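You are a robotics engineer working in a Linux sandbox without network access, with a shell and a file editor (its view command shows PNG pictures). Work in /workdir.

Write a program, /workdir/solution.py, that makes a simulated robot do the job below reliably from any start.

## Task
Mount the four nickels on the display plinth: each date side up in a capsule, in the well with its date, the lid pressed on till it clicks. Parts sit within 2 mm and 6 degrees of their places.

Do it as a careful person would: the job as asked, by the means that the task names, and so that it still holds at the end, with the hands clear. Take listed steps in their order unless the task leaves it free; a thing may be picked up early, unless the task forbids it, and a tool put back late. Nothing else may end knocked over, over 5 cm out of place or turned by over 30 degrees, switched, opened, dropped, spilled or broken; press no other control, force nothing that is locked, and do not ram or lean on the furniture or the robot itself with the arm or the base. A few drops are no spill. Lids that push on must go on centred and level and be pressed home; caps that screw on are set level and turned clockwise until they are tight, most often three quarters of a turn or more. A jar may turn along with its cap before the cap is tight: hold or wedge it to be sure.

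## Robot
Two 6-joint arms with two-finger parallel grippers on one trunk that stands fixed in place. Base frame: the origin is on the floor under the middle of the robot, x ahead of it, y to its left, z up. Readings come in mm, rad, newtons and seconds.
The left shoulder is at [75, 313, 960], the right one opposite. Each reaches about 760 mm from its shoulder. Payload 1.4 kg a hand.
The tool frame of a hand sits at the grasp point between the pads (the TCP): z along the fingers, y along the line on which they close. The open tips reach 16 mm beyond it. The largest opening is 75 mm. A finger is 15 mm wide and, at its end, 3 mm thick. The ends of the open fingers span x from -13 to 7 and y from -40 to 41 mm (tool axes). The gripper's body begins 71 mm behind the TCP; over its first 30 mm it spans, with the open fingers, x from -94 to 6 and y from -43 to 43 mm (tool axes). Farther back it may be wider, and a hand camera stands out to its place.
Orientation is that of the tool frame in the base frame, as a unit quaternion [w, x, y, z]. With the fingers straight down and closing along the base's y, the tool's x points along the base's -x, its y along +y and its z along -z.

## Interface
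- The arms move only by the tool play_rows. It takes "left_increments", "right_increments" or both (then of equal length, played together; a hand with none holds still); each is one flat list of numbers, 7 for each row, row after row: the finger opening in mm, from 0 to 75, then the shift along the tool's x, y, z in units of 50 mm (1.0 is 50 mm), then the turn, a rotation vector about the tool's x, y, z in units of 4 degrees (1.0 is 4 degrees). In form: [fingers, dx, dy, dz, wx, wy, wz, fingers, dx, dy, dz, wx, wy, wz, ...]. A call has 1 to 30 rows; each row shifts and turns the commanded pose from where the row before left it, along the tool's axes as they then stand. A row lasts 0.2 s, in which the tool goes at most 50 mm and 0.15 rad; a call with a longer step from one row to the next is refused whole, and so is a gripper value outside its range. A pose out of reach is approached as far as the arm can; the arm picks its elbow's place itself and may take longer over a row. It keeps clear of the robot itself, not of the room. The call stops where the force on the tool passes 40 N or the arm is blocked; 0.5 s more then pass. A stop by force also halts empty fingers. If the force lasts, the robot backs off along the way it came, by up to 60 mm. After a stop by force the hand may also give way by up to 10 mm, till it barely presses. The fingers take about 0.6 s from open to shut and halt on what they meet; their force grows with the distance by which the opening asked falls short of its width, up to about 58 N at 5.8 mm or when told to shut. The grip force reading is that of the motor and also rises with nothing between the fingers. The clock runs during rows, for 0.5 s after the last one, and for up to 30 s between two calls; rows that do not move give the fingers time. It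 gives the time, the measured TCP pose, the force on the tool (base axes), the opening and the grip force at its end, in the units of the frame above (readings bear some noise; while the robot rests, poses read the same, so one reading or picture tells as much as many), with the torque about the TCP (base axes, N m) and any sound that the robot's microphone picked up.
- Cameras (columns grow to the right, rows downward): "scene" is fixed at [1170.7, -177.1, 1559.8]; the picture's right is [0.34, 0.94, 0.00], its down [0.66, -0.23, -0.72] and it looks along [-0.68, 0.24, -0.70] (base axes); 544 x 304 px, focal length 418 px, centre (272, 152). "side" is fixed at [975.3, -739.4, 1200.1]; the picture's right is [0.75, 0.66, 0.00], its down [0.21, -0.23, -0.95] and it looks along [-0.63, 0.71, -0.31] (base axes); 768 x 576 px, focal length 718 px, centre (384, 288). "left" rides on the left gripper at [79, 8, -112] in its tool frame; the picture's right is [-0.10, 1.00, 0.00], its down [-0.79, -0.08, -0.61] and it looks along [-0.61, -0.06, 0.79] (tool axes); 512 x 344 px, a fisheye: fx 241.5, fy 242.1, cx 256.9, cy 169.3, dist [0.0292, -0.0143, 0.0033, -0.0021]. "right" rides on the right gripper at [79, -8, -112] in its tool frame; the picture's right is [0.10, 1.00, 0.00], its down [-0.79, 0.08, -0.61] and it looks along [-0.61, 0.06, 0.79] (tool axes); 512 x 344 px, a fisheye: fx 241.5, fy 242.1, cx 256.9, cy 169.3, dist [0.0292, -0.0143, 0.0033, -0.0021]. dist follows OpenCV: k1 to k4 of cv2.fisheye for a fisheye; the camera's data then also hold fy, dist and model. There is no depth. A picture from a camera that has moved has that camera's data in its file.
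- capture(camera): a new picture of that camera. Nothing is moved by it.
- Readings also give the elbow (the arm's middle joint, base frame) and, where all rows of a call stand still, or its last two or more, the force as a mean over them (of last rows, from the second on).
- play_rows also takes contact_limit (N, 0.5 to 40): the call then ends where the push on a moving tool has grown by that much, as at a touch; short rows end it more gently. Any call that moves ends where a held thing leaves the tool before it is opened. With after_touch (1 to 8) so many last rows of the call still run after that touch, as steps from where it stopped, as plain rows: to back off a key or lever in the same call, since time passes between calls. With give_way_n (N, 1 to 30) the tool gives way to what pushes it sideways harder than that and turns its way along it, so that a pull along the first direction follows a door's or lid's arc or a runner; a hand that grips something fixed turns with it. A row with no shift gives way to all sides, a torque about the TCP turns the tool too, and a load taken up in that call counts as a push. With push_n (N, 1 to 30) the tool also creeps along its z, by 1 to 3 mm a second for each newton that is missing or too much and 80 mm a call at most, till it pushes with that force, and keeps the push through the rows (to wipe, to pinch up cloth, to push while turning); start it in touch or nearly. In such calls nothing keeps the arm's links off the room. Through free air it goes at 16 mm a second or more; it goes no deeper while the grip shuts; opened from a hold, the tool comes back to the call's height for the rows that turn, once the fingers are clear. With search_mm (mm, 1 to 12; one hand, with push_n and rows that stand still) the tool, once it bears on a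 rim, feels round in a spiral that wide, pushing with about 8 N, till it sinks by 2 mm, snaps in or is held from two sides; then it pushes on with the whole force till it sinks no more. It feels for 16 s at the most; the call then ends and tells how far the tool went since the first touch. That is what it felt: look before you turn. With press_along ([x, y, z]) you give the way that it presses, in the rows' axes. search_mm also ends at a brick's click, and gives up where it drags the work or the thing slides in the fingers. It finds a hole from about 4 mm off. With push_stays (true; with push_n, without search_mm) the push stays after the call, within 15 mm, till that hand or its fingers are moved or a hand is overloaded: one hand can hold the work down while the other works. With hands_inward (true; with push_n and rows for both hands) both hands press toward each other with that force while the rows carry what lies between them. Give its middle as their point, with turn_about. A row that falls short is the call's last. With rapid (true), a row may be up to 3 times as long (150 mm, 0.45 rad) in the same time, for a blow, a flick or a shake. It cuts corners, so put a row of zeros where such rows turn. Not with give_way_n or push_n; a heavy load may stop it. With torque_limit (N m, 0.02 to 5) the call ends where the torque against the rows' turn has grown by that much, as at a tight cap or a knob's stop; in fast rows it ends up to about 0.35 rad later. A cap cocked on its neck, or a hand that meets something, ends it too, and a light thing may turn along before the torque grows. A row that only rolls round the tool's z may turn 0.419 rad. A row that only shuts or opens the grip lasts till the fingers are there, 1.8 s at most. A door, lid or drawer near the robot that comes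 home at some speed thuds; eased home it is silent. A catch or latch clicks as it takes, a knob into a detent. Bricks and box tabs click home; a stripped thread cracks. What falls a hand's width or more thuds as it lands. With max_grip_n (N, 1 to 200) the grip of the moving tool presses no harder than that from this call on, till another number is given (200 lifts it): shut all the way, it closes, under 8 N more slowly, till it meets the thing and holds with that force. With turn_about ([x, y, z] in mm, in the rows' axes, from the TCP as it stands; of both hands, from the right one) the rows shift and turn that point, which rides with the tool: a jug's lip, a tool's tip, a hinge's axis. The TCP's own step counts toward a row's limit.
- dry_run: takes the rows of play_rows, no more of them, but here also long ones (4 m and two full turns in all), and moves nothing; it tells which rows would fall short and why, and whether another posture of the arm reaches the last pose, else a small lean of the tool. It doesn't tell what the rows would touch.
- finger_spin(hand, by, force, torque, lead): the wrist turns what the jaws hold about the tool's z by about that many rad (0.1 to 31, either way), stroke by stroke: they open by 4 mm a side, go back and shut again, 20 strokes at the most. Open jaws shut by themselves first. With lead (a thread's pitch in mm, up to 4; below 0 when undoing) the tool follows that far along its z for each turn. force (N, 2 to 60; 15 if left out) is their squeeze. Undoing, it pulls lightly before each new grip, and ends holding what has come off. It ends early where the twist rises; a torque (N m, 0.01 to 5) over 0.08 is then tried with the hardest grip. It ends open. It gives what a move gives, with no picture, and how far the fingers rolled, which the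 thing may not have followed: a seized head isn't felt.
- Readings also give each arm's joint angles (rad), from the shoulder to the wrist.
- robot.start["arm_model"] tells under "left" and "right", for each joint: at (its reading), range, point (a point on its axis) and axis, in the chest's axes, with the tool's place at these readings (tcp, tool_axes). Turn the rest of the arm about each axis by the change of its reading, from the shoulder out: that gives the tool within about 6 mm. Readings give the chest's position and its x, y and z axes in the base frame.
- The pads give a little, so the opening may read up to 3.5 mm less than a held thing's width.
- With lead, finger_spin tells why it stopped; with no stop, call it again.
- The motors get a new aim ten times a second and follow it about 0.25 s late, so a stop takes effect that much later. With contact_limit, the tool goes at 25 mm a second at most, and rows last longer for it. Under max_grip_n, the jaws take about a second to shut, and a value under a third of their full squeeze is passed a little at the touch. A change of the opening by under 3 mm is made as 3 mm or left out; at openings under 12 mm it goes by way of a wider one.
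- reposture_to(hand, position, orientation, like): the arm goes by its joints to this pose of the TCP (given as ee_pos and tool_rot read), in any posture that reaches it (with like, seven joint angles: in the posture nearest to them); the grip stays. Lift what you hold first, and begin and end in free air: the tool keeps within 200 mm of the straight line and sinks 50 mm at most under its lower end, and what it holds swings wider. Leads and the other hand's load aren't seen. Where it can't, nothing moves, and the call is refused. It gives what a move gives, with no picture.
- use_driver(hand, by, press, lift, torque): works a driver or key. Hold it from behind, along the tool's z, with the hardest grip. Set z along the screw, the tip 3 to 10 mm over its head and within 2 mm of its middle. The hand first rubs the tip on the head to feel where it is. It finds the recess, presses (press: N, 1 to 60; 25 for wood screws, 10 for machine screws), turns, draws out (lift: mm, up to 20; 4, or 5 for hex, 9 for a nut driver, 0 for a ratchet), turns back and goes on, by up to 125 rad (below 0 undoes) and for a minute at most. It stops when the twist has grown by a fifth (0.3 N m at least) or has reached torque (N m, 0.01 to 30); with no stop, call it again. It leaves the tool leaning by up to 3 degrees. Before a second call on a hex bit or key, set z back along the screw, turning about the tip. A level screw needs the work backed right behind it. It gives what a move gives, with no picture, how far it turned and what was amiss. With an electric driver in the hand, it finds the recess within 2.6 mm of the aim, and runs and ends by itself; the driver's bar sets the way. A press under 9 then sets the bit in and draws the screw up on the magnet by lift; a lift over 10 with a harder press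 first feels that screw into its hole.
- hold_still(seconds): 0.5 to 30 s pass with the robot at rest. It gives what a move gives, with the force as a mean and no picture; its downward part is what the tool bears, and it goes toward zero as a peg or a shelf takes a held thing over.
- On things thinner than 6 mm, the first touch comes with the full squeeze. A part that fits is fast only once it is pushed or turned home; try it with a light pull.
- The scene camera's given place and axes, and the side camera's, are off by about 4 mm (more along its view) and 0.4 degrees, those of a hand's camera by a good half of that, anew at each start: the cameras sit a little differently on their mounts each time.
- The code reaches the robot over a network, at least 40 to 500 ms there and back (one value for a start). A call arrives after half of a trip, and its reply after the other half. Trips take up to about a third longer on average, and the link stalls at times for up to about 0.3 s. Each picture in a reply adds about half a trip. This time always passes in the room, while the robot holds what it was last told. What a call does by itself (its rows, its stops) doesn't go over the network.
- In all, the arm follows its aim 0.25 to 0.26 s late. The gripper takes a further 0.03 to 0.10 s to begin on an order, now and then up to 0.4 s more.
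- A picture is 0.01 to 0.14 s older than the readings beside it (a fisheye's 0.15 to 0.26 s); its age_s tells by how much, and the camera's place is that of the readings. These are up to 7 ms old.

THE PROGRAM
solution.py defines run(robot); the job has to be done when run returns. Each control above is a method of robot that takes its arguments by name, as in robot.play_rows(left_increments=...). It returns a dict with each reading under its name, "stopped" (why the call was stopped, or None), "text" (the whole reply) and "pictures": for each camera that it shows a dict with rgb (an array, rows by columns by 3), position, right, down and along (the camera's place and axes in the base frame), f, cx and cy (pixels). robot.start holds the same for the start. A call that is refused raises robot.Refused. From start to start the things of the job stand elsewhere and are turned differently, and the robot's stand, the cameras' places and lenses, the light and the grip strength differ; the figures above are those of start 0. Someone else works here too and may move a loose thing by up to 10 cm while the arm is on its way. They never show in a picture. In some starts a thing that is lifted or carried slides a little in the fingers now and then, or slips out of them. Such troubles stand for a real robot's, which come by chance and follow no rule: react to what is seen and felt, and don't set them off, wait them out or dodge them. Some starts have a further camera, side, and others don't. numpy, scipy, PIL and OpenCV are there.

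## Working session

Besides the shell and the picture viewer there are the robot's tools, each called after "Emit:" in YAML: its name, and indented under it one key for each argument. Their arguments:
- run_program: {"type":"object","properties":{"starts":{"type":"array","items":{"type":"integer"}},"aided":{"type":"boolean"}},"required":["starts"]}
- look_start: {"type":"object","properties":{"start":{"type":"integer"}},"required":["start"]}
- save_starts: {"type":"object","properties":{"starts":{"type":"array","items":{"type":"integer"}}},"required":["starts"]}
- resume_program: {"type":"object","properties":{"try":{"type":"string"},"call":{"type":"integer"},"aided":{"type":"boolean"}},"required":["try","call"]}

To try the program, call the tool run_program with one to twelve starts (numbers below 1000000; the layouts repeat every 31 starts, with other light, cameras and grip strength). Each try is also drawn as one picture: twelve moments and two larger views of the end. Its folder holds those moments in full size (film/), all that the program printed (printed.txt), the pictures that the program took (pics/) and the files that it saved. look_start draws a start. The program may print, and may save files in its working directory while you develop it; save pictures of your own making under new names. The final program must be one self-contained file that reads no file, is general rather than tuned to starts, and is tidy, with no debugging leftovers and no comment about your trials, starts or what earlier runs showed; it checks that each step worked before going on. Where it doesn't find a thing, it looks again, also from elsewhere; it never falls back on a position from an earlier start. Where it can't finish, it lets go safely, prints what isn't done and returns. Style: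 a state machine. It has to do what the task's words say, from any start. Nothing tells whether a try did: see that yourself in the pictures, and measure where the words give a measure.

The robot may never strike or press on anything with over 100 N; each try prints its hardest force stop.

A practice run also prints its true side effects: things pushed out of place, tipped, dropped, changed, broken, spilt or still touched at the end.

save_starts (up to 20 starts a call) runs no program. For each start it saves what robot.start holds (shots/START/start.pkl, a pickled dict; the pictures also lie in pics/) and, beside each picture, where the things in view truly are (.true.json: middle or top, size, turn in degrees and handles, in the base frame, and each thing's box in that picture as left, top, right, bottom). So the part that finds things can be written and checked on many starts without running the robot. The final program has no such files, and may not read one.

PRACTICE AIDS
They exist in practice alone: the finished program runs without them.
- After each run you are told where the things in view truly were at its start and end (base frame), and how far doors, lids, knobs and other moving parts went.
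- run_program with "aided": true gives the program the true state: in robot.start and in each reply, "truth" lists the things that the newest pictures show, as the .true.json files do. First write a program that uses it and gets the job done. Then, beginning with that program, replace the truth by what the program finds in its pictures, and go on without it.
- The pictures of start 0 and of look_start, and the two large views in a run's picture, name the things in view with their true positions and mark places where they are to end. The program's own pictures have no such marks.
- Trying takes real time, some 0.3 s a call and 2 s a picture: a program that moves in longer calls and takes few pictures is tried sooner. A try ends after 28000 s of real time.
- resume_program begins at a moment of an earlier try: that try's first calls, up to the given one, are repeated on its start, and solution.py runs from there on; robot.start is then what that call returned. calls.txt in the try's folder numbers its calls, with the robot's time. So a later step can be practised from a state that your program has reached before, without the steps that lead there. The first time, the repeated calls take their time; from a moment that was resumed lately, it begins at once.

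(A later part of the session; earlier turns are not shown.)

Emit:
run_program:
  starts: [1,16,17,22,24,25,29,10,969,6312,4259,5727]
  aided: true

```text
start 1: the program ran to its end; ended at 1199 s after 570 calls; force stops 0; side effects: none; picture: runs/059_start1/film.png
truly, at the start (base frame, mm): display plinth middle [489.0, -5.0, 769.0], turned -90.0 degrees; coin capsule middle [351.0, 230.0, 780.0], turned -107.0 degrees; old nickel middle [334.0, 20.0, 780.0], turned -104.0 degrees; coin capsule middle [334.0, 176.0, 780.0], turned -107.0 degrees; dark war nickel middle [362.0, -76.0, 780.0], turned -79.0 degrees; coin capsule middle [408.0, 212.0, 780.0], turned -107.0 degrees; shiny nickel middle [321.0, 68.0, 780.0], turned -54.0 degrees; coin capsule middle [391.0, 158.0, 780.0], turned -107.0 degrees; modern nickel middle [348.0, -28.0, 780.0], turned -29.0 degrees; capsule lid middle [359.0, -171.0, 781.0], turned -101.0 degrees; capsule lid middle [348.0, -226.0, 781.0], turned -101.0 degrees; capsule lid middle [418.0, -182.0, 781.0], turned -101.0 degrees; capsule lid middle [407.0, -237.0, 781.0], turned -101.0 degrees; lid board middle [383.0, -204.0, 771.0], turned -101.0 degrees; find board middle [330.0, -7.0, 769.0], turned -74.0 degrees; capsule board middle [371.0, 194.0, 768.0], turned -107.0 degrees
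truly, at the end (base frame, mm): display plinth middle [490.0, -5.0, 769.0], turned -90.0 degrees; coin capsule middle [502.0, -80.0, 778.0], turned -123.0 degrees; old nickel middle [341.0, 25.0, 778.0], turned -106.0 degrees; coin capsule middle [503.0, -30.0, 778.0], turned -127.0 degrees; dark war nickel middle [503.0, 21.0, 779.0], turned -71.0 degrees; coin capsule middle [408.0, 212.0, 780.0], turned -107.0 degrees; shiny nickel middle [503.0, -30.0, 779.0], turned -69.0 degrees; coin capsule middle [502.0, 21.0, 778.0], turned -118.0 degrees; modern nickel middle [463.0, -69.0, 779.0], turned -20.0 degrees; capsule lid middle [502.0, 21.0, 781.0], turned -87.0 degrees; capsule lid middle [503.0, -30.0, 781.0], turned -74.0 degrees; capsule lid middle [418.0, -182.0, 781.0], turned -101.0 degrees; capsule lid middle [407.0, -237.0, 781.0], turned -101.0 degrees; lid board middle [383.0, -204.0, 771.0], turned -101.0 degrees; find board middle [330.0, -7.0, 769.0], turned -74.0 degrees; scale power button middle [728.0, -102.0, 775.0], slid to -0.0 (shut 0.0, open 2.0)
truly, parts that move: coin case lid turns from 0 (shut) to 105 (open) degrees: -0 at the start, -0 to -0 on the way, -0 at the end; scale power button slides from 0 (shut) to 2 (open) mm: -0 at the start, -0 to -0 on the way, -0 at the end; scale tare button slides from 0 (shut) to 2 (open) mm: -0 at the start, -0 to -0 on the way, -0 at the end
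pick the coin is not gripped; pick the coin is not gripped; Not done: well 1 has no capsule.
Not done: well 4 has no coin.

start 16: the program ran to its end; ended at 1089 s after 562 calls; force stops 0; side effects: none; picture: runs/059_start16/film.png
truly, at the start (base frame, mm): display plinth middle [473.0, 94.0, 769.0], turned -100.0 degrees; coin capsule middle [326.0, 342.0, 780.0], turned -91.0 degrees; old nickel middle [325.0, 130.0, 780.0], turned -119.0 degrees; coin capsule middle [325.0, 286.0, 780.0], turned -91.0 degrees; dark war nickel middle [327.0, 30.0, 780.0], turned -94.0 degrees; coin capsule middle [386.0, 341.0, 780.0], turned -91.0 degrees; shiny nickel middle [324.0, 180.0, 780.0], turned -69.0 degrees; coin capsule middle [385.0, 285.0, 780.0], turned -91.0 degrees; modern nickel middle [326.0, 80.0, 780.0], turned -44.0 degrees; capsule lid middle [418.0, -103.0, 781.0], turned -92.0 degrees; capsule lid middle [417.0, -159.0, 781.0], turned -92.0 degrees; capsule lid middle [478.0, -104.0, 781.0], turned -92.0 degrees; capsule lid middle [477.0, -160.0, 781.0], turned -92.0 degrees; find board middle [313.0, 105.0, 769.0], turned -89.0 degrees; capsule board middle [356.0, 314.0, 768.0], turned -91.0 degrees; coin case lid middle [619.0, 285.0, 785.0], turned to -0.0 degrees (shut 0.0, open 105.0)
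truly, at the end (base frame, mm): display plinth middle [473.0, 94.0, 769.0], turned -99.0 degrees; coin capsule middle [481.0, 67.0, 778.0], turned -108.0 degrees; old nickel middle [341.0, 136.0, 769.0], turned -116.0 degrees; coin capsule middle [473.0, 19.0, 778.0], turned -118.0 degrees; dark war nickel middle [489.0, 117.0, 779.0], turned -69.0 degrees; coin capsule middle [498.0, 166.0, 778.0], turned -109.0 degrees; shiny nickel middle [481.0, 67.0, 779.0], turned -57.0 degrees; coin capsule middle [490.0, 117.0, 778.0], turned -106.0 degrees; modern nickel middle [473.0, 19.0, 779.0], turned -38.0 degrees; capsule lid middle [473.0, 19.0, 781.0], turned -79.0 degrees; capsule lid middle [481.0, 67.0, 781.0], turned -71.0 degrees; capsule lid middle [490.0, 117.0, 781.0], turned -81.0 degrees; capsule lid middle [477.0, -160.0, 781.0], turned -92.0 degrees; find board middle [313.0, 105.0, 769.0], turned -89.0 degrees; capsule board middle [356.0, 314.0, 768.0], turned -91.0 degrees; lid board middle [448.0, -132.0, 771.0], turned -92.0 degrees
truly, parts that move: coin case lid turns from 0 (shut) to 105 (open) degrees: -0 at the start, -0 to -0 on the way, -0 at the end; scale power button slides from 0 (shut) to 2 (open) mm: -0 at the start, -0 to -0 on the way, -0 at the end; scale tare button slides from 0 (shut) to 2 (open) mm: -0 at the start, -0 to -0 on the way, -0 at the end
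check the lid does not sit in its place; Not done: well 1 has no coin.

start 17: the program ran to its end; ended at 1290 s after 583 calls; force stops 0; side effects: none; picture: runs/059_start17/film.png
truly, at the start (base frame, mm): display plinth middle [559.0, 115.0, 769.0], turned -97.0 degrees; coin capsule middle [481.0, 336.0, 780.0], turned -99.0 degrees; old nickel middle [446.0, 140.0, 780.0], turned -122.0 degrees; coin capsule middle [473.0, 281.0, 780.0], turned -99.0 degrees; dark war nickel middle [443.0, 41.0, 780.0], turned -97.0 degrees; coin capsule middle [540.0, 327.0, 780.0], turned -99.0 degrees; shiny nickel middle [448.0, 190.0, 780.0], turned -72.0 degrees; coin capsule middle [532.0, 272.0, 780.0], turned -99.0 degrees; modern nickel middle [444.0, 91.0, 780.0], turned -47.0 degrees; capsule lid middle [463.0, -110.0, 781.0], turned -55.0 degrees; capsule lid middle [495.0, -156.0, 781.0], turned -55.0 degrees; capsule lid middle [513.0, -76.0, 781.0], turned -55.0 degrees; capsule lid middle [545.0, -121.0, 781.0], turned -55.0 degrees; capsule board middle [506.0, 304.0, 768.0], turned -99.0 degrees; lid board middle [504.0, -116.0, 771.0], turned -55.0 degrees
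truly, at the end (base frame, mm): display plinth middle [560.0, 114.0, 769.0], turned -97.0 degrees; coin capsule middle [569.0, 89.0, 778.0], turned -119.0 degrees; old nickel middle [574.0, 139.0, 779.0], turned -124.0 degrees; coin capsule middle [563.0, 38.0, 778.0], turned -119.0 degrees; dark war nickel middle [459.0, 60.0, 769.0], turned -93.0 degrees; coin capsule middle [580.0, 188.0, 778.0], turned -113.0 degrees; shiny nickel middle [569.0, 89.0, 779.0], turned 136.0 degrees; coin capsule middle [574.0, 139.0, 778.0], turned -111.0 degrees; modern nickel middle [537.0, 36.0, 779.0], turned -48.0 degrees; capsule lid middle [569.0, 89.0, 781.0], turned -33.0 degrees; capsule lid middle [495.0, -156.0, 781.0], turned -55.0 degrees; capsule lid middle [513.0, -76.0, 781.0], turned -55.0 degrees; capsule lid middle [545.0, -121.0, 781.0], turned -55.0 degrees; capsule board middle [506.0, 304.0, 768.0], turned -99.0 degrees; find board middle [432.0, 117.0, 769.0], turned -91.0 degrees; coin case lid middle [719.0, 285.0, 785.0], turned to -0.0 degrees (shut 0.0, open 105.0)
truly, parts that move: scale tare button slides from 0 (shut) to 2 (open) mm: -0 at the start, -0 to -0 on the way, -0 at the end; coin case lid turns from 0 (shut) to 105 (open) degrees: -0 at the start, -0 to -0 on the way, -0 at the end; scale power button slides from 0 (shut) to 2 (open) mm: -0 at the start, -0 to -0 on the way, -0 at the end
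pick the coin is not gripped; pick the coin is not gripped; pick the coin is not gripped; pick the coin is not gripped; pick the coin is not gripped; Not done: well 1 has no coin.
Not done: well 2 has no lid.
Not done: well 4 has no coin.

start 22: the program ran to its end; ended at 1371 s after 577 calls; force stops 0; side effects: none; picture: runs/059_start22/film.png
truly, at the start (base frame, mm): display plinth middle [464.0, 5.0, 769.0], turned -101.0 degrees; coin capsule middle [381.0, 225.0, 780.0], turned -77.0 degrees; old nickel middle [325.0, 48.0, 780.0], turned -125.0 degrees; coin capsule middle [394.0, 170.0, 780.0], turned -77.0 degrees; dark war nickel middle [317.0, -52.0, 780.0], turned -100.0 degrees; coin capsule middle [440.0, 238.0, 780.0], turned -77.0 degrees; shiny nickel middle [329.0, 98.0, 780.0], turned -75.0 degrees; coin capsule middle [452.0, 184.0, 780.0], turned -77.0 degrees; modern nickel middle [321.0, -2.0, 780.0], turned -50.0 degrees; capsule lid middle [427.0, -179.0, 781.0], turned -88.0 degrees; capsule lid middle [429.0, -235.0, 781.0], turned -88.0 degrees; capsule lid middle [487.0, -178.0, 781.0], turned -88.0 degrees; capsule lid middle [489.0, -234.0, 781.0], turned -88.0 degrees; find board middle [311.0, 24.0, 769.0], turned -95.0 degrees; capsule board middle [417.0, 204.0, 768.0], turned -77.0 degrees; lid board middle [458.0, -206.0, 771.0], turned -88.0 degrees
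truly, at the end (base frame, mm): display plinth middle [464.0, 5.0, 769.0], turned -101.0 degrees; coin capsule middle [481.0, 28.0, 778.0], turned -90.0 degrees; old nickel middle [356.0, 23.0, 765.0], turned -152.0 degrees; coin capsule middle [471.0, -22.0, 778.0], turned -88.0 degrees; dark war nickel middle [480.0, 28.0, 779.0], turned 59.0 degrees; coin capsule middle [490.0, 77.0, 778.0], turned -92.0 degrees; shiny nickel middle [361.0, 76.0, 761.0], turned 123.0 degrees; coin capsule middle [463.0, -71.0, 778.0], turned -100.0 degrees; modern nickel middle [337.0, -15.0, 769.0], turned -36.0 degrees; capsule lid middle [427.0, -179.0, 781.0], turned -88.0 degrees; capsule lid middle [429.0, -235.0, 781.0], turned -88.0 degrees; capsule lid middle [487.0, -178.0, 781.0], turned -88.0 degrees; capsule lid middle [489.0, -234.0, 781.0], turned -88.0 degrees; lid board middle [458.0, -206.0, 771.0], turned -88.0 degrees; find board middle [316.0, 24.0, 769.0], turned -93.0 degrees; scale power button middle [728.0, -102.0, 775.0], slid to -0.0 (shut 0.0, open 2.0)
truly, parts that move: coin case lid turns from 0 (shut) to 105 (open) degrees: -0 at the start, -0 to -0 on the way, -0 at the end; scale power button slides from 0 (shut) to 2 (open) mm: -0 at the start, -0 to -0 on the way, -0 at the end
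pick the coin is not gripped; pick the coin is not gripped; pick the coin is not gripped; pick the coin is not gripped; Not done: well 1 has no coin.
Not done: well 2 has no lid.
Not done: well 3 has no coin.
Not done: well 4 has no coin.

start 24: the program ran to its end; ended at 1149 s after 566 calls; force stops 0; side effects: none; picture: runs/059_start24/film.png
truly, at the start (base frame, mm): display plinth middle [535.0, 114.0, 769.0], turned -85.0 degrees; coin capsule middle [399.0, 348.0, 780.0], turned -114.0 degrees; old nickel middle [405.0, 139.0, 780.0], turned -119.0 degrees; coin capsule middle [376.0, 297.0, 780.0], turned -114.0 degrees; dark war nickel middle [407.0, 39.0, 780.0], turned -94.0 degrees; coin capsule middle [453.0, 323.0, 780.0], turned -114.0 degrees; shiny nickel middle [404.0, 189.0, 780.0], turned -69.0 degrees; coin capsule middle [430.0, 272.0, 780.0], turned -114.0 degrees; modern nickel middle [406.0, 89.0, 780.0], turned -44.0 degrees; capsule lid middle [389.0, -40.0, 781.0], turned -102.0 degrees; capsule lid middle [378.0, -95.0, 781.0], turned -102.0 degrees; capsule lid middle [448.0, -52.0, 781.0], turned -102.0 degrees; capsule lid middle [437.0, -107.0, 781.0], turned -102.0 degrees; find board middle [393.0, 114.0, 769.0], turned -89.0 degrees; capsule board middle [414.0, 310.0, 768.0], turned -114.0 degrees; lid board middle [413.0, -74.0, 771.0], turned -102.0 degrees
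truly, at the end (base frame, mm): display plinth middle [535.0, 114.0, 769.0], turned -85.0 degrees; coin capsule middle [549.0, 89.0, 778.0], turned -139.0 degrees; old nickel middle [409.0, 120.0, 769.0], turned 172.0 degrees; coin capsule middle [554.0, 39.0, 778.0], turned -133.0 degrees; dark war nickel middle [545.0, 140.0, 779.0], turned -65.0 degrees; coin capsule middle [541.0, 189.0, 778.0], turned -121.0 degrees; shiny nickel middle [541.0, 189.0, 781.0], turned 144.0 degrees; coin capsule middle [545.0, 140.0, 778.0], turned -121.0 degrees; modern nickel middle [554.0, 39.0, 779.0], turned 171.0 degrees; capsule lid middle [545.0, 140.0, 781.0], turned -73.0 degrees; capsule lid middle [378.0, -95.0, 781.0], turned -102.0 degrees; capsule lid middle [448.0, -52.0, 781.0], turned -102.0 degrees; capsule lid middle [437.0, -107.0, 781.0], turned -102.0 degrees; coin case lid middle [669.0, 285.0, 785.0], turned to -0.0 degrees (shut 0.0, open 105.0); find board middle [390.0, 121.0, 769.0], turned -85.0 degrees; coin case middle [670.0, 285.0, 770.0], turned -90.0 degrees
truly, parts that move: coin case lid turns from 0 (shut) to 105 (open) degrees: -0 at the start, -0 to -0 on the way, -0 at the end; scale tare button slides from 0 (shut) to 2 (open) mm: -0 at the start, -0 to -0 on the way, -0 at the end; scale power button slides from 0 (shut) to 2 (open) mm: -0 at the start, -0 to -0 on the way, -0 at the end
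seek the coin is not found; seek the coin is not found; pick the coin is not gripped; pick the hand does not settle; pick the coin is not gripped; pick the coin is not gripped; Not done: well 1 has no lid.
Not done: well 3 has no coin.
Not done: well 4 has no coin.

start 25: the program ran to its end; ended at 1204 s after 581 calls; force stops 0; side effects: none; picture: runs/059_start25/film.png
truly, at the start (base frame, mm): display plinth middle [481.0, 89.0, 769.0], turned 71.0 degrees; coin capsule middle [380.0, 346.0, 780.0], turned -105.0 degrees; old nickel middle [366.0, 141.0, 780.0], turned -125.0 degrees; coin capsule middle [366.0, 292.0, 780.0], turned -105.0 degrees; dark war nickel middle [358.0, 42.0, 780.0], turned -100.0 degrees; coin capsule middle [438.0, 331.0, 780.0], turned -105.0 degrees; shiny nickel middle [370.0, 191.0, 780.0], turned -75.0 degrees; coin capsule middle [424.0, 277.0, 780.0], turned -105.0 degrees; modern nickel middle [362.0, 92.0, 780.0], turned -50.0 degrees; capsule lid middle [326.0, -65.0, 781.0], turned -95.0 degrees; capsule lid middle [321.0, -121.0, 781.0], turned -95.0 degrees; capsule lid middle [385.0, -71.0, 781.0], turned -95.0 degrees; capsule lid middle [380.0, -126.0, 781.0], turned -95.0 degrees; lid board middle [353.0, -96.0, 771.0], turned -95.0 degrees; find board middle [352.0, 117.0, 769.0], turned -95.0 degrees; capsule board middle [402.0, 311.0, 768.0], turned -105.0 degrees
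truly, at the end (base frame, mm): display plinth middle [541.0, 42.0, 769.0], turned 76.0 degrees; coin capsule middle [536.0, 70.0, 778.0], turned -127.0 degrees; old nickel middle [366.0, 141.0, 780.0], turned -125.0 degrees; coin capsule middle [524.0, 21.0, 778.0], turned -128.0 degrees; dark war nickel middle [525.0, 21.0, 779.0], turned -125.0 degrees; coin capsule middle [438.0, 331.0, 780.0], turned -105.0 degrees; shiny nickel middle [537.0, 69.0, 779.0], turned 149.0 degrees; coin capsule middle [547.0, 117.0, 778.0], turned -116.0 degrees; modern nickel middle [510.0, 137.0, 761.0], turned -162.0 degrees; capsule lid middle [524.0, 21.0, 781.0], turned -70.0 degrees; capsule lid middle [321.0, -121.0, 781.0], turned -95.0 degrees; capsule lid middle [536.0, 70.0, 781.0], turned -72.0 degrees; capsule lid middle [380.0, -126.0, 781.0], turned -95.0 degrees; coin case lid middle [619.0, 285.0, 785.0], turned to -0.0 degrees (shut 0.0, open 105.0); coin case middle [620.0, 285.0, 770.0], turned -90.0 degrees; nickel middle [652.0, 269.0, 773.0], turned -70.0 degrees
truly, parts that move: coin case lid turns from 0 (shut) to 105 (open) degrees: -0 at the start, -0 to -0 on the way, -0 at the end; scale power button slides from 0 (shut) to 2 (open) mm: -0 at the start, -0 to -0 on the way, -0 at the end; scale tare button slides from 0 (shut) to 2 (open) mm: -0 at the start, -0 to -0 on the way, -0 at the end
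pick the hand does not settle; pick the hand does not settle; pick the coin is not gripped; pick stopped in row 5 (left hand): the held thing; Not done: well 1 has no capsule.
Not done: well 4 has no coin.

start 29: the program ran to its end; ended at 1406 s after 563 calls; force stops 0; side effects: none; picture: runs/059_start29/film.png
truly, at the start (base frame, mm): display plinth middle [526.0, 9.0, 769.0], turned -109.0 degrees; coin capsule middle [418.0, 254.0, 780.0], turned -93.0 degrees; old nickel middle [414.0, 34.0, 780.0], turned -119.0 degrees; coin capsule middle [415.0, 198.0, 780.0], turned -93.0 degrees; dark war nickel middle [417.0, -66.0, 780.0], turned -94.0 degrees; coin capsule middle [478.0, 250.0, 780.0], turned -93.0 degrees; shiny nickel middle [413.0, 84.0, 780.0], turned -69.0 degrees; coin capsule middle [475.0, 194.0, 780.0], turned -93.0 degrees; modern nickel middle [415.0, -16.0, 780.0], turned -44.0 degrees; capsule lid middle [465.0, -186.0, 781.0], turned -82.0 degrees; capsule lid middle [473.0, -242.0, 781.0], turned -82.0 degrees; capsule lid middle [524.0, -178.0, 781.0], turned -82.0 degrees; capsule lid middle [533.0, -233.0, 781.0], turned -82.0 degrees; capsule board middle [447.0, 224.0, 768.0], turned -93.0 degrees; lid board middle [499.0, -210.0, 771.0], turned -82.0 degrees
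truly, at the end (base frame, mm): display plinth middle [527.0, 10.0, 769.0], turned -109.0 degrees; coin capsule middle [548.0, 30.0, 778.0], turned -102.0 degrees; old nickel middle [460.0, 74.0, 761.0], turned 178.0 degrees; coin capsule middle [563.0, 77.0, 778.0], turned -95.0 degrees; dark war nickel middle [548.0, 30.0, 779.0], turned -60.0 degrees; coin capsule middle [530.0, -17.0, 778.0], turned -117.0 degrees; shiny nickel middle [447.0, 10.0, 761.0], turned -136.0 degrees; coin capsule middle [514.0, -64.0, 778.0], turned -131.0 degrees; modern nickel middle [514.0, -65.0, 779.0], turned -40.0 degrees; capsule lid middle [514.0, -64.0, 781.0], turned -67.0 degrees; capsule lid middle [548.0, 30.0, 781.0], turned -50.0 degrees; capsule lid middle [524.0, -178.0, 781.0], turned -82.0 degrees; capsule lid middle [533.0, -233.0, 781.0], turned -82.0 degrees; find board middle [388.0, 14.0, 769.0], turned -88.0 degrees; capsule board middle [447.0, 224.0, 768.0], turned -93.0 degrees; lid board middle [499.0, -210.0, 771.0], turned -82.0 degrees
truly, parts that move: scale tare button slides from 0 (shut) to 2 (open) mm: -0 at the start, -0 to -0 on the way, -0 at the end; coin case lid turns from 0 (shut) to 105 (open) degrees: -0 at the start, -0 to -0 on the way, -0 at the end; scale power button slides from 0 (shut) to 2 (open) mm: -0 at the start, -0 to -0 on the way, -0 at the end
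pick the coin is not gripped; pick the coin is not gripped; pick the coin is not gripped; pick the coin is not gripped; pick the coin is not gripped; Not done: well 1 has no coin.
Not done: well 3 has no coin.

start 10: the program ran to its end; ended at 1324 s after 580 calls; force stops 0; side effects: none; picture: runs/059_start10/film.png
truly, at the start (base frame, mm): display plinth middle [511.0, 64.0, 769.0], turned 169.0 degrees; coin capsule middle [451.0, 270.0, 780.0], turned -104.0 degrees; old nickel middle [340.0, 78.0, 780.0], turned -127.0 degrees; coin capsule middle [437.0, 216.0, 780.0], turned -104.0 degrees; dark war nickel middle [327.0, -21.0, 780.0], turned -102.0 degrees; coin capsule middle [509.0, 256.0, 780.0], turned -104.0 degrees; shiny nickel middle [346.0, 128.0, 780.0], turned -77.0 degrees; coin capsule middle [495.0, 201.0, 780.0], turned -104.0 degrees; modern nickel middle [334.0, 29.0, 780.0], turned -52.0 degrees; capsule lid middle [420.0, -80.0, 781.0], turned -81.0 degrees; capsule lid middle [429.0, -135.0, 781.0], turned -81.0 degrees; capsule lid middle [479.0, -70.0, 781.0], turned -81.0 degrees; capsule lid middle [488.0, -125.0, 781.0], turned -81.0 degrees; find board middle [325.0, 55.0, 769.0], turned -97.0 degrees; capsule board middle [473.0, 236.0, 768.0], turned -104.0 degrees; lid board middle [454.0, -102.0, 771.0], turned -81.0 degrees
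truly, at the end (base frame, mm): display plinth middle [511.0, 64.0, 769.0], turned 169.0 degrees; coin capsule middle [534.0, 48.0, 778.0], turned -143.0 degrees; old nickel middle [584.0, 38.0, 779.0], turned 58.0 degrees; coin capsule middle [583.0, 38.0, 778.0], turned -109.0 degrees; dark war nickel middle [534.0, 48.0, 779.0], turned -66.0 degrees; coin capsule middle [509.0, 256.0, 780.0], turned -104.0 degrees; shiny nickel middle [346.0, 128.0, 780.0], turned -77.0 degrees; coin capsule middle [484.0, 57.0, 778.0], turned -122.0 degrees; modern nickel middle [333.0, 29.0, 780.0], turned -52.0 degrees; capsule lid middle [583.0, 38.0, 781.0], turned -59.0 degrees; capsule lid middle [429.0, -135.0, 781.0], turned -81.0 degrees; capsule lid middle [534.0, 48.0, 781.0], turned -35.0 degrees; capsule lid middle [488.0, -125.0, 781.0], turned -81.0 degrees; find board middle [325.0, 55.0, 769.0], turned -97.0 degrees; lid board middle [454.0, -102.0, 771.0], turned -81.0 degrees; capsule board middle [473.0, 236.0, 768.0], turned -104.0 degrees
truly, parts that move: scale tare button slides from 0 (shut) to 2 (open) mm: -0 at the start, -0 to -0 on the way, -0 at the end; coin case lid turns from 0 (shut) to 105 (open) degrees: -0 at the start, -0 to -0 on the way, -0 at the end; scale power button slides from 0 (shut) to 2 (open) mm: -0 at the start, -0 to -0 on the way, -0 at the end
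pick stopped in row 6 (left hand): the held thing; Not done: well 3 has no coin.
Not done: well 4 has no capsule.

start 969: the program ran to its end; ended at 1326 s after 567 calls; force stops 0; side effects: none; picture: runs/059_start969/film.png
truly, at the start (base frame, mm): display plinth middle [614.0, 29.0, 769.0], turned 9.0 degrees; coin capsule middle [458.0, 244.0, 780.0], turned -107.0 degrees; old nickel middle [462.0, 25.0, 780.0], turned -120.0 degrees; coin capsule middle [442.0, 190.0, 780.0], turned -107.0 degrees; dark war nickel middle [462.0, -75.0, 780.0], turned -95.0 degrees; coin capsule middle [516.0, 226.0, 780.0], turned -107.0 degrees; shiny nickel middle [462.0, 75.0, 780.0], turned -70.0 degrees; coin capsule middle [499.0, 173.0, 780.0], turned -107.0 degrees; modern nickel middle [462.0, -25.0, 780.0], turned -45.0 degrees; capsule lid middle [513.0, -158.0, 781.0], turned -122.0 degrees; capsule lid middle [483.0, -206.0, 781.0], turned -122.0 degrees; capsule lid middle [564.0, -190.0, 781.0], turned -122.0 degrees; capsule lid middle [534.0, -238.0, 781.0], turned -122.0 degrees; capsule board middle [479.0, 208.0, 768.0], turned -107.0 degrees; lid board middle [524.0, -198.0, 771.0], turned -122.0 degrees
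truly, at the end (base frame, mm): display plinth middle [591.0, 9.0, 769.0], turned 62.0 degrees; coin capsule middle [592.0, 37.0, 778.0], turned -120.0 degrees; old nickel middle [495.0, -31.0, 761.0], turned 116.0 degrees; coin capsule middle [615.0, 82.0, 778.0], turned -109.0 degrees; dark war nickel middle [487.0, 73.0, 765.0], turned 85.0 degrees; coin capsule middle [545.0, -52.0, 778.0], turned -132.0 degrees; shiny nickel middle [562.0, 51.0, 769.0], turned -111.0 degrees; coin capsule middle [569.0, -7.0, 778.0], turned -119.0 degrees; modern nickel middle [615.0, 82.0, 779.0], turned -69.0 degrees; capsule lid middle [513.0, -158.0, 781.0], turned -122.0 degrees; capsule lid middle [483.0, -206.0, 781.0], turned -122.0 degrees; capsule lid middle [564.0, -190.0, 781.0], turned -122.0 degrees; capsule lid middle [534.0, -238.0, 781.0], turned -122.0 degrees; find board middle [448.0, 2.0, 769.0], turned -90.0 degrees; lid board middle [524.0, -198.0, 771.0], turned -122.0 degrees; capsule board middle [479.0, 208.0, 768.0], turned -107.0 degrees
truly, parts that move: scale tare button slides from 0 (shut) to 2 (open) mm: -0 at the start, -0 to -0 on the way, -0 at the end; coin case lid turns from 0 (shut) to 105 (open) degrees: -0 at the start, -0 to -0 on the way, -0 at the end
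put stopped in row 10 (left hand): the held thin; seek the coin is not found; seek the coin is not found; pick the coin is not gripped; turn_over stopped in row 16 (left hand): the held thin; pick the coin is not gripped; pick the coin is not gripped; Not done: well 1 has no coin.
Not done: well 2 has no coin.
Not done: well 3 has no coin.
Not done: well 4 has no lid.
Not done: the plinth is not back in its place.

start 6312: the program ran to its end; ended at 1193 s after 595 calls; force stops 0; side effects: none; picture: runs/059_start6312/film.png
truly, at the start (base frame, mm): display plinth middle [550.0, -99.0, 769.0], turned -18.0 degrees; coin capsule middle [457.0, 152.0, 780.0], turned -89.0 degrees; old nickel middle [386.0, -5.0, 780.0], turned -118.0 degrees; coin capsule middle [458.0, 96.0, 780.0], turned -89.0 degrees; dark war nickel middle [389.0, -105.0, 780.0], turned -93.0 degrees; coin capsule middle [517.0, 153.0, 780.0], turned -89.0 degrees; shiny nickel middle [384.0, 45.0, 780.0], turned -68.0 degrees; coin capsule middle [518.0, 97.0, 780.0], turned -89.0 degrees; modern nickel middle [387.0, -55.0, 780.0], turned -43.0 degrees; capsule lid middle [372.0, -219.0, 781.0], turned -92.0 degrees; capsule lid middle [371.0, -275.0, 781.0], turned -92.0 degrees; capsule lid middle [432.0, -221.0, 781.0], turned -92.0 degrees; capsule lid middle [431.0, -277.0, 781.0], turned -92.0 degrees; lid board middle [402.0, -248.0, 771.0], turned -92.0 degrees; find board middle [374.0, -31.0, 769.0], turned -88.0 degrees; capsule board middle [488.0, 124.0, 768.0], turned -89.0 degrees
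truly, at the end (base frame, mm): display plinth middle [541.0, -93.0, 769.0], turned -54.0 degrees; coin capsule middle [505.0, -25.0, 778.0], turned -101.0 degrees; old nickel middle [586.0, -261.0, 761.0], turned -157.0 degrees; coin capsule middle [595.0, -145.0, 778.0], turned -121.0 degrees; dark war nickel middle [392.0, -104.0, 780.0], turned -92.0 degrees; coin capsule middle [565.0, -106.0, 778.0], turned -134.0 degrees; shiny nickel middle [502.0, -45.0, 781.0], turned -82.0 degrees; coin capsule middle [518.0, 97.0, 780.0], turned -89.0 degrees; modern nickel middle [594.0, -145.0, 779.0], turned -67.0 degrees; capsule lid middle [372.0, -219.0, 781.0], turned -92.0 degrees; capsule lid middle [595.0, -145.0, 781.0], turned -71.0 degrees; capsule lid middle [432.0, -221.0, 781.0], turned -92.0 degrees; capsule lid middle [431.0, -277.0, 781.0], turned -92.0 degrees; scale tare button middle [728.0, -208.0, 775.0], slid to -0.0 (shut 0.0, open 2.0); scale power button middle [728.0, -152.0, 775.0], slid to -0.0 (shut 0.0, open 2.0); lid board middle [402.0, -248.0, 771.0], turned -92.0 degrees
truly, parts that move: scale tare button slides from 0 (shut) to 2 (open) mm: -0 at the start, -0 to -0 on the way, -0 at the end; scale power button slides from 0 (shut) to 2 (open) mm: -0 at the start, -0 to -0 on the way, -0 at the end; microscope power button slides from 0 (shut) to 2 (open) mm: -0 at the start, -0 to -0 on the way, -0 at the end; coin case lid turns from 0 (shut) to 105 (open) degrees: -0 at the start, -0 to -0 on the way, -0 at the end
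pick the coin is not gripped; pick stopped in row 6 (right hand): the held thin; Not done: well 1 has no coin.
Not done: well 2 has no capsule.
Not done: well 3 has no coin.
Not done: the plinth is not back in its place.

start 4259: the program ran to its end; ended at 1357 s after 561 calls; force stops 0; side effects: none; picture: runs/059_start4259/film.png
truly, at the start (base frame, mm): display plinth middle [662.0, 15.0, 769.0], turned 162.0 degrees; coin capsule middle [521.0, 263.0, 780.0], turned -65.0 degrees; old nickel middle [459.0, 80.0, 780.0], turned -133.0 degrees; coin capsule middle [545.0, 212.0, 780.0], turned -65.0 degrees; dark war nickel middle [436.0, -18.0, 780.0], turned -108.0 degrees; coin capsule middle [576.0, 288.0, 780.0], turned -65.0 degrees; shiny nickel middle [471.0, 128.0, 780.0], turned -83.0 degrees; coin capsule middle [599.0, 237.0, 780.0], turned -65.0 degrees; modern nickel middle [448.0, 31.0, 780.0], turned -58.0 degrees; capsule lid middle [414.0, -138.0, 781.0], turned -61.0 degrees; capsule lid middle [441.0, -187.0, 781.0], turned -61.0 degrees; capsule lid middle [466.0, -108.0, 781.0], turned -61.0 degrees; capsule lid middle [494.0, -157.0, 781.0], turned -61.0 degrees; lid board middle [454.0, -147.0, 771.0], turned -61.0 degrees; find board middle [442.0, 58.0, 769.0], turned -103.0 degrees; capsule board middle [560.0, 250.0, 768.0], turned -65.0 degrees
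truly, at the end (base frame, mm): display plinth middle [580.0, -26.0, 769.0], turned 108.0 degrees; coin capsule middle [561.0, -5.0, 778.0], turned -102.0 degrees; old nickel middle [463.0, 68.0, 780.0], turned -131.0 degrees; coin capsule middle [545.0, 42.0, 778.0], turned -81.0 degrees; dark war nickel middle [561.0, -5.0, 781.0], turned -109.0 degrees; coin capsule middle [576.0, 288.0, 780.0], turned -65.0 degrees; shiny nickel middle [561.0, -5.0, 779.0], turned -99.0 degrees; coin capsule middle [599.0, 237.0, 780.0], turned -65.0 degrees; modern nickel middle [521.0, -36.0, 761.0], turned -108.0 degrees; capsule lid middle [561.0, -5.0, 781.0], turned -40.0 degrees; capsule lid middle [441.0, -187.0, 781.0], turned -61.0 degrees; capsule lid middle [466.0, -108.0, 781.0], turned -61.0 degrees; capsule lid middle [494.0, -157.0, 781.0], turned -61.0 degrees; find board middle [447.0, 42.0, 769.0], turned -101.0 degrees; lid board middle [454.0, -147.0, 771.0], turned -61.0 degrees; capsule board middle [560.0, 250.0, 768.0], turned -65.0 degrees
truly, parts that move: scale tare button slides from 0 (shut) to 2 (open) mm: -0 at the start, -0 to -0 on the way, -0 at the end; coin case lid turns from 0 (shut) to 105 (open) degrees: -0 at the start, -0 to -0 on the way, -0 at the end; scale power button slides from 0 (shut) to 2 (open) mm: -0 at the start, -0 to -0 on the way, -0 at the end
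check the coin is not seen in its place; pick the hand does not settle; pick the coin is not gripped; pick the coin is not gripped; Not done: well 1 has no capsule.
Not done: well 2 has no capsule.
Not done: well 4 has no coin.
Not done: the plinth is not back in its place.

start 5727: the program ran to its end; ended at 1256 s after 589 calls; force stops 0; side effects: none; picture: runs/059_start5727/film.png
truly, at the start (base frame, mm): display plinth middle [622.0, 87.0, 769.0], turned -149.0 degrees; coin capsule middle [473.0, 350.0, 780.0], turned -103.0 degrees; old nickel middle [429.0, 141.0, 780.0], turned -110.0 degrees; coin capsule middle [461.0, 295.0, 780.0], turned -103.0 degrees; dark war nickel middle [445.0, 42.0, 780.0], turned -85.0 degrees; coin capsule middle [532.0, 336.0, 780.0], turned -103.0 degrees; shiny nickel middle [421.0, 190.0, 780.0], turned -60.0 degrees; coin capsule middle [519.0, 282.0, 780.0], turned -103.0 degrees; modern nickel middle [437.0, 91.0, 780.0], turned -35.0 degrees; capsule lid middle [505.0, -73.0, 781.0], turned -100.0 degrees; capsule lid middle [495.0, -128.0, 781.0], turned -100.0 degrees; capsule lid middle [564.0, -84.0, 781.0], turned -100.0 degrees; capsule lid middle [554.0, -139.0, 781.0], turned -100.0 degrees; capsule board middle [496.0, 316.0, 768.0], turned -103.0 degrees
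truly, at the end (base frame, mm): display plinth middle [580.0, 101.0, 769.0], turned -118.0 degrees; coin capsule middle [602.0, 118.0, 778.0], turned -122.0 degrees; old nickel middle [626.0, 163.0, 779.0], turned -97.0 degrees; coin capsule middle [626.0, 163.0, 778.0], turned -129.0 degrees; dark war nickel middle [505.0, 90.0, 761.0], turned -28.0 degrees; coin capsule middle [532.0, 336.0, 780.0], turned -103.0 degrees; shiny nickel middle [431.0, 176.0, 779.0], turned -149.0 degrees; coin capsule middle [579.0, 74.0, 778.0], turned -122.0 degrees; modern nickel middle [446.0, 72.0, 776.0], turned -29.0 degrees; capsule lid middle [626.0, 163.0, 781.0], turned -69.0 degrees; capsule lid middle [495.0, -128.0, 781.0], turned -100.0 degrees; capsule lid middle [564.0, -84.0, 781.0], turned -100.0 degrees; capsule lid middle [554.0, -139.0, 781.0], turned -100.0 degrees; find board middle [422.0, 104.0, 769.0], turned -81.0 degrees; capsule board middle [496.0, 316.0, 768.0], turned -103.0 degrees; coin case lid middle [719.0, 285.0, 785.0], turned to -0.0 degrees (shut 0.0, open 105.0)
truly, parts that move: scale tare button slides from 0 (shut) to 2 (open) mm: -0 at the start, -0 to -0 on the way, -0 at the end; coin case lid turns from 0 (shut) to 105 (open) degrees: -0 at the start, -0 to -0 on the way, -0 at the end; scale power button slides from 0 (shut) to 2 (open) mm: -0 at the start, -0 to -0 on the way, -0 at the end
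pick the hand does not settle; pick the hand does not settle; pick the hand does not settle; pick the coin is not gripped; pick the coin is not gripped; seek the coin is not found; Not done: well 2 has no coin.
Not done: well 3 has no coin.
Not done: well 4 has no capsule.
Not done: the plinth is not back in its place.
```

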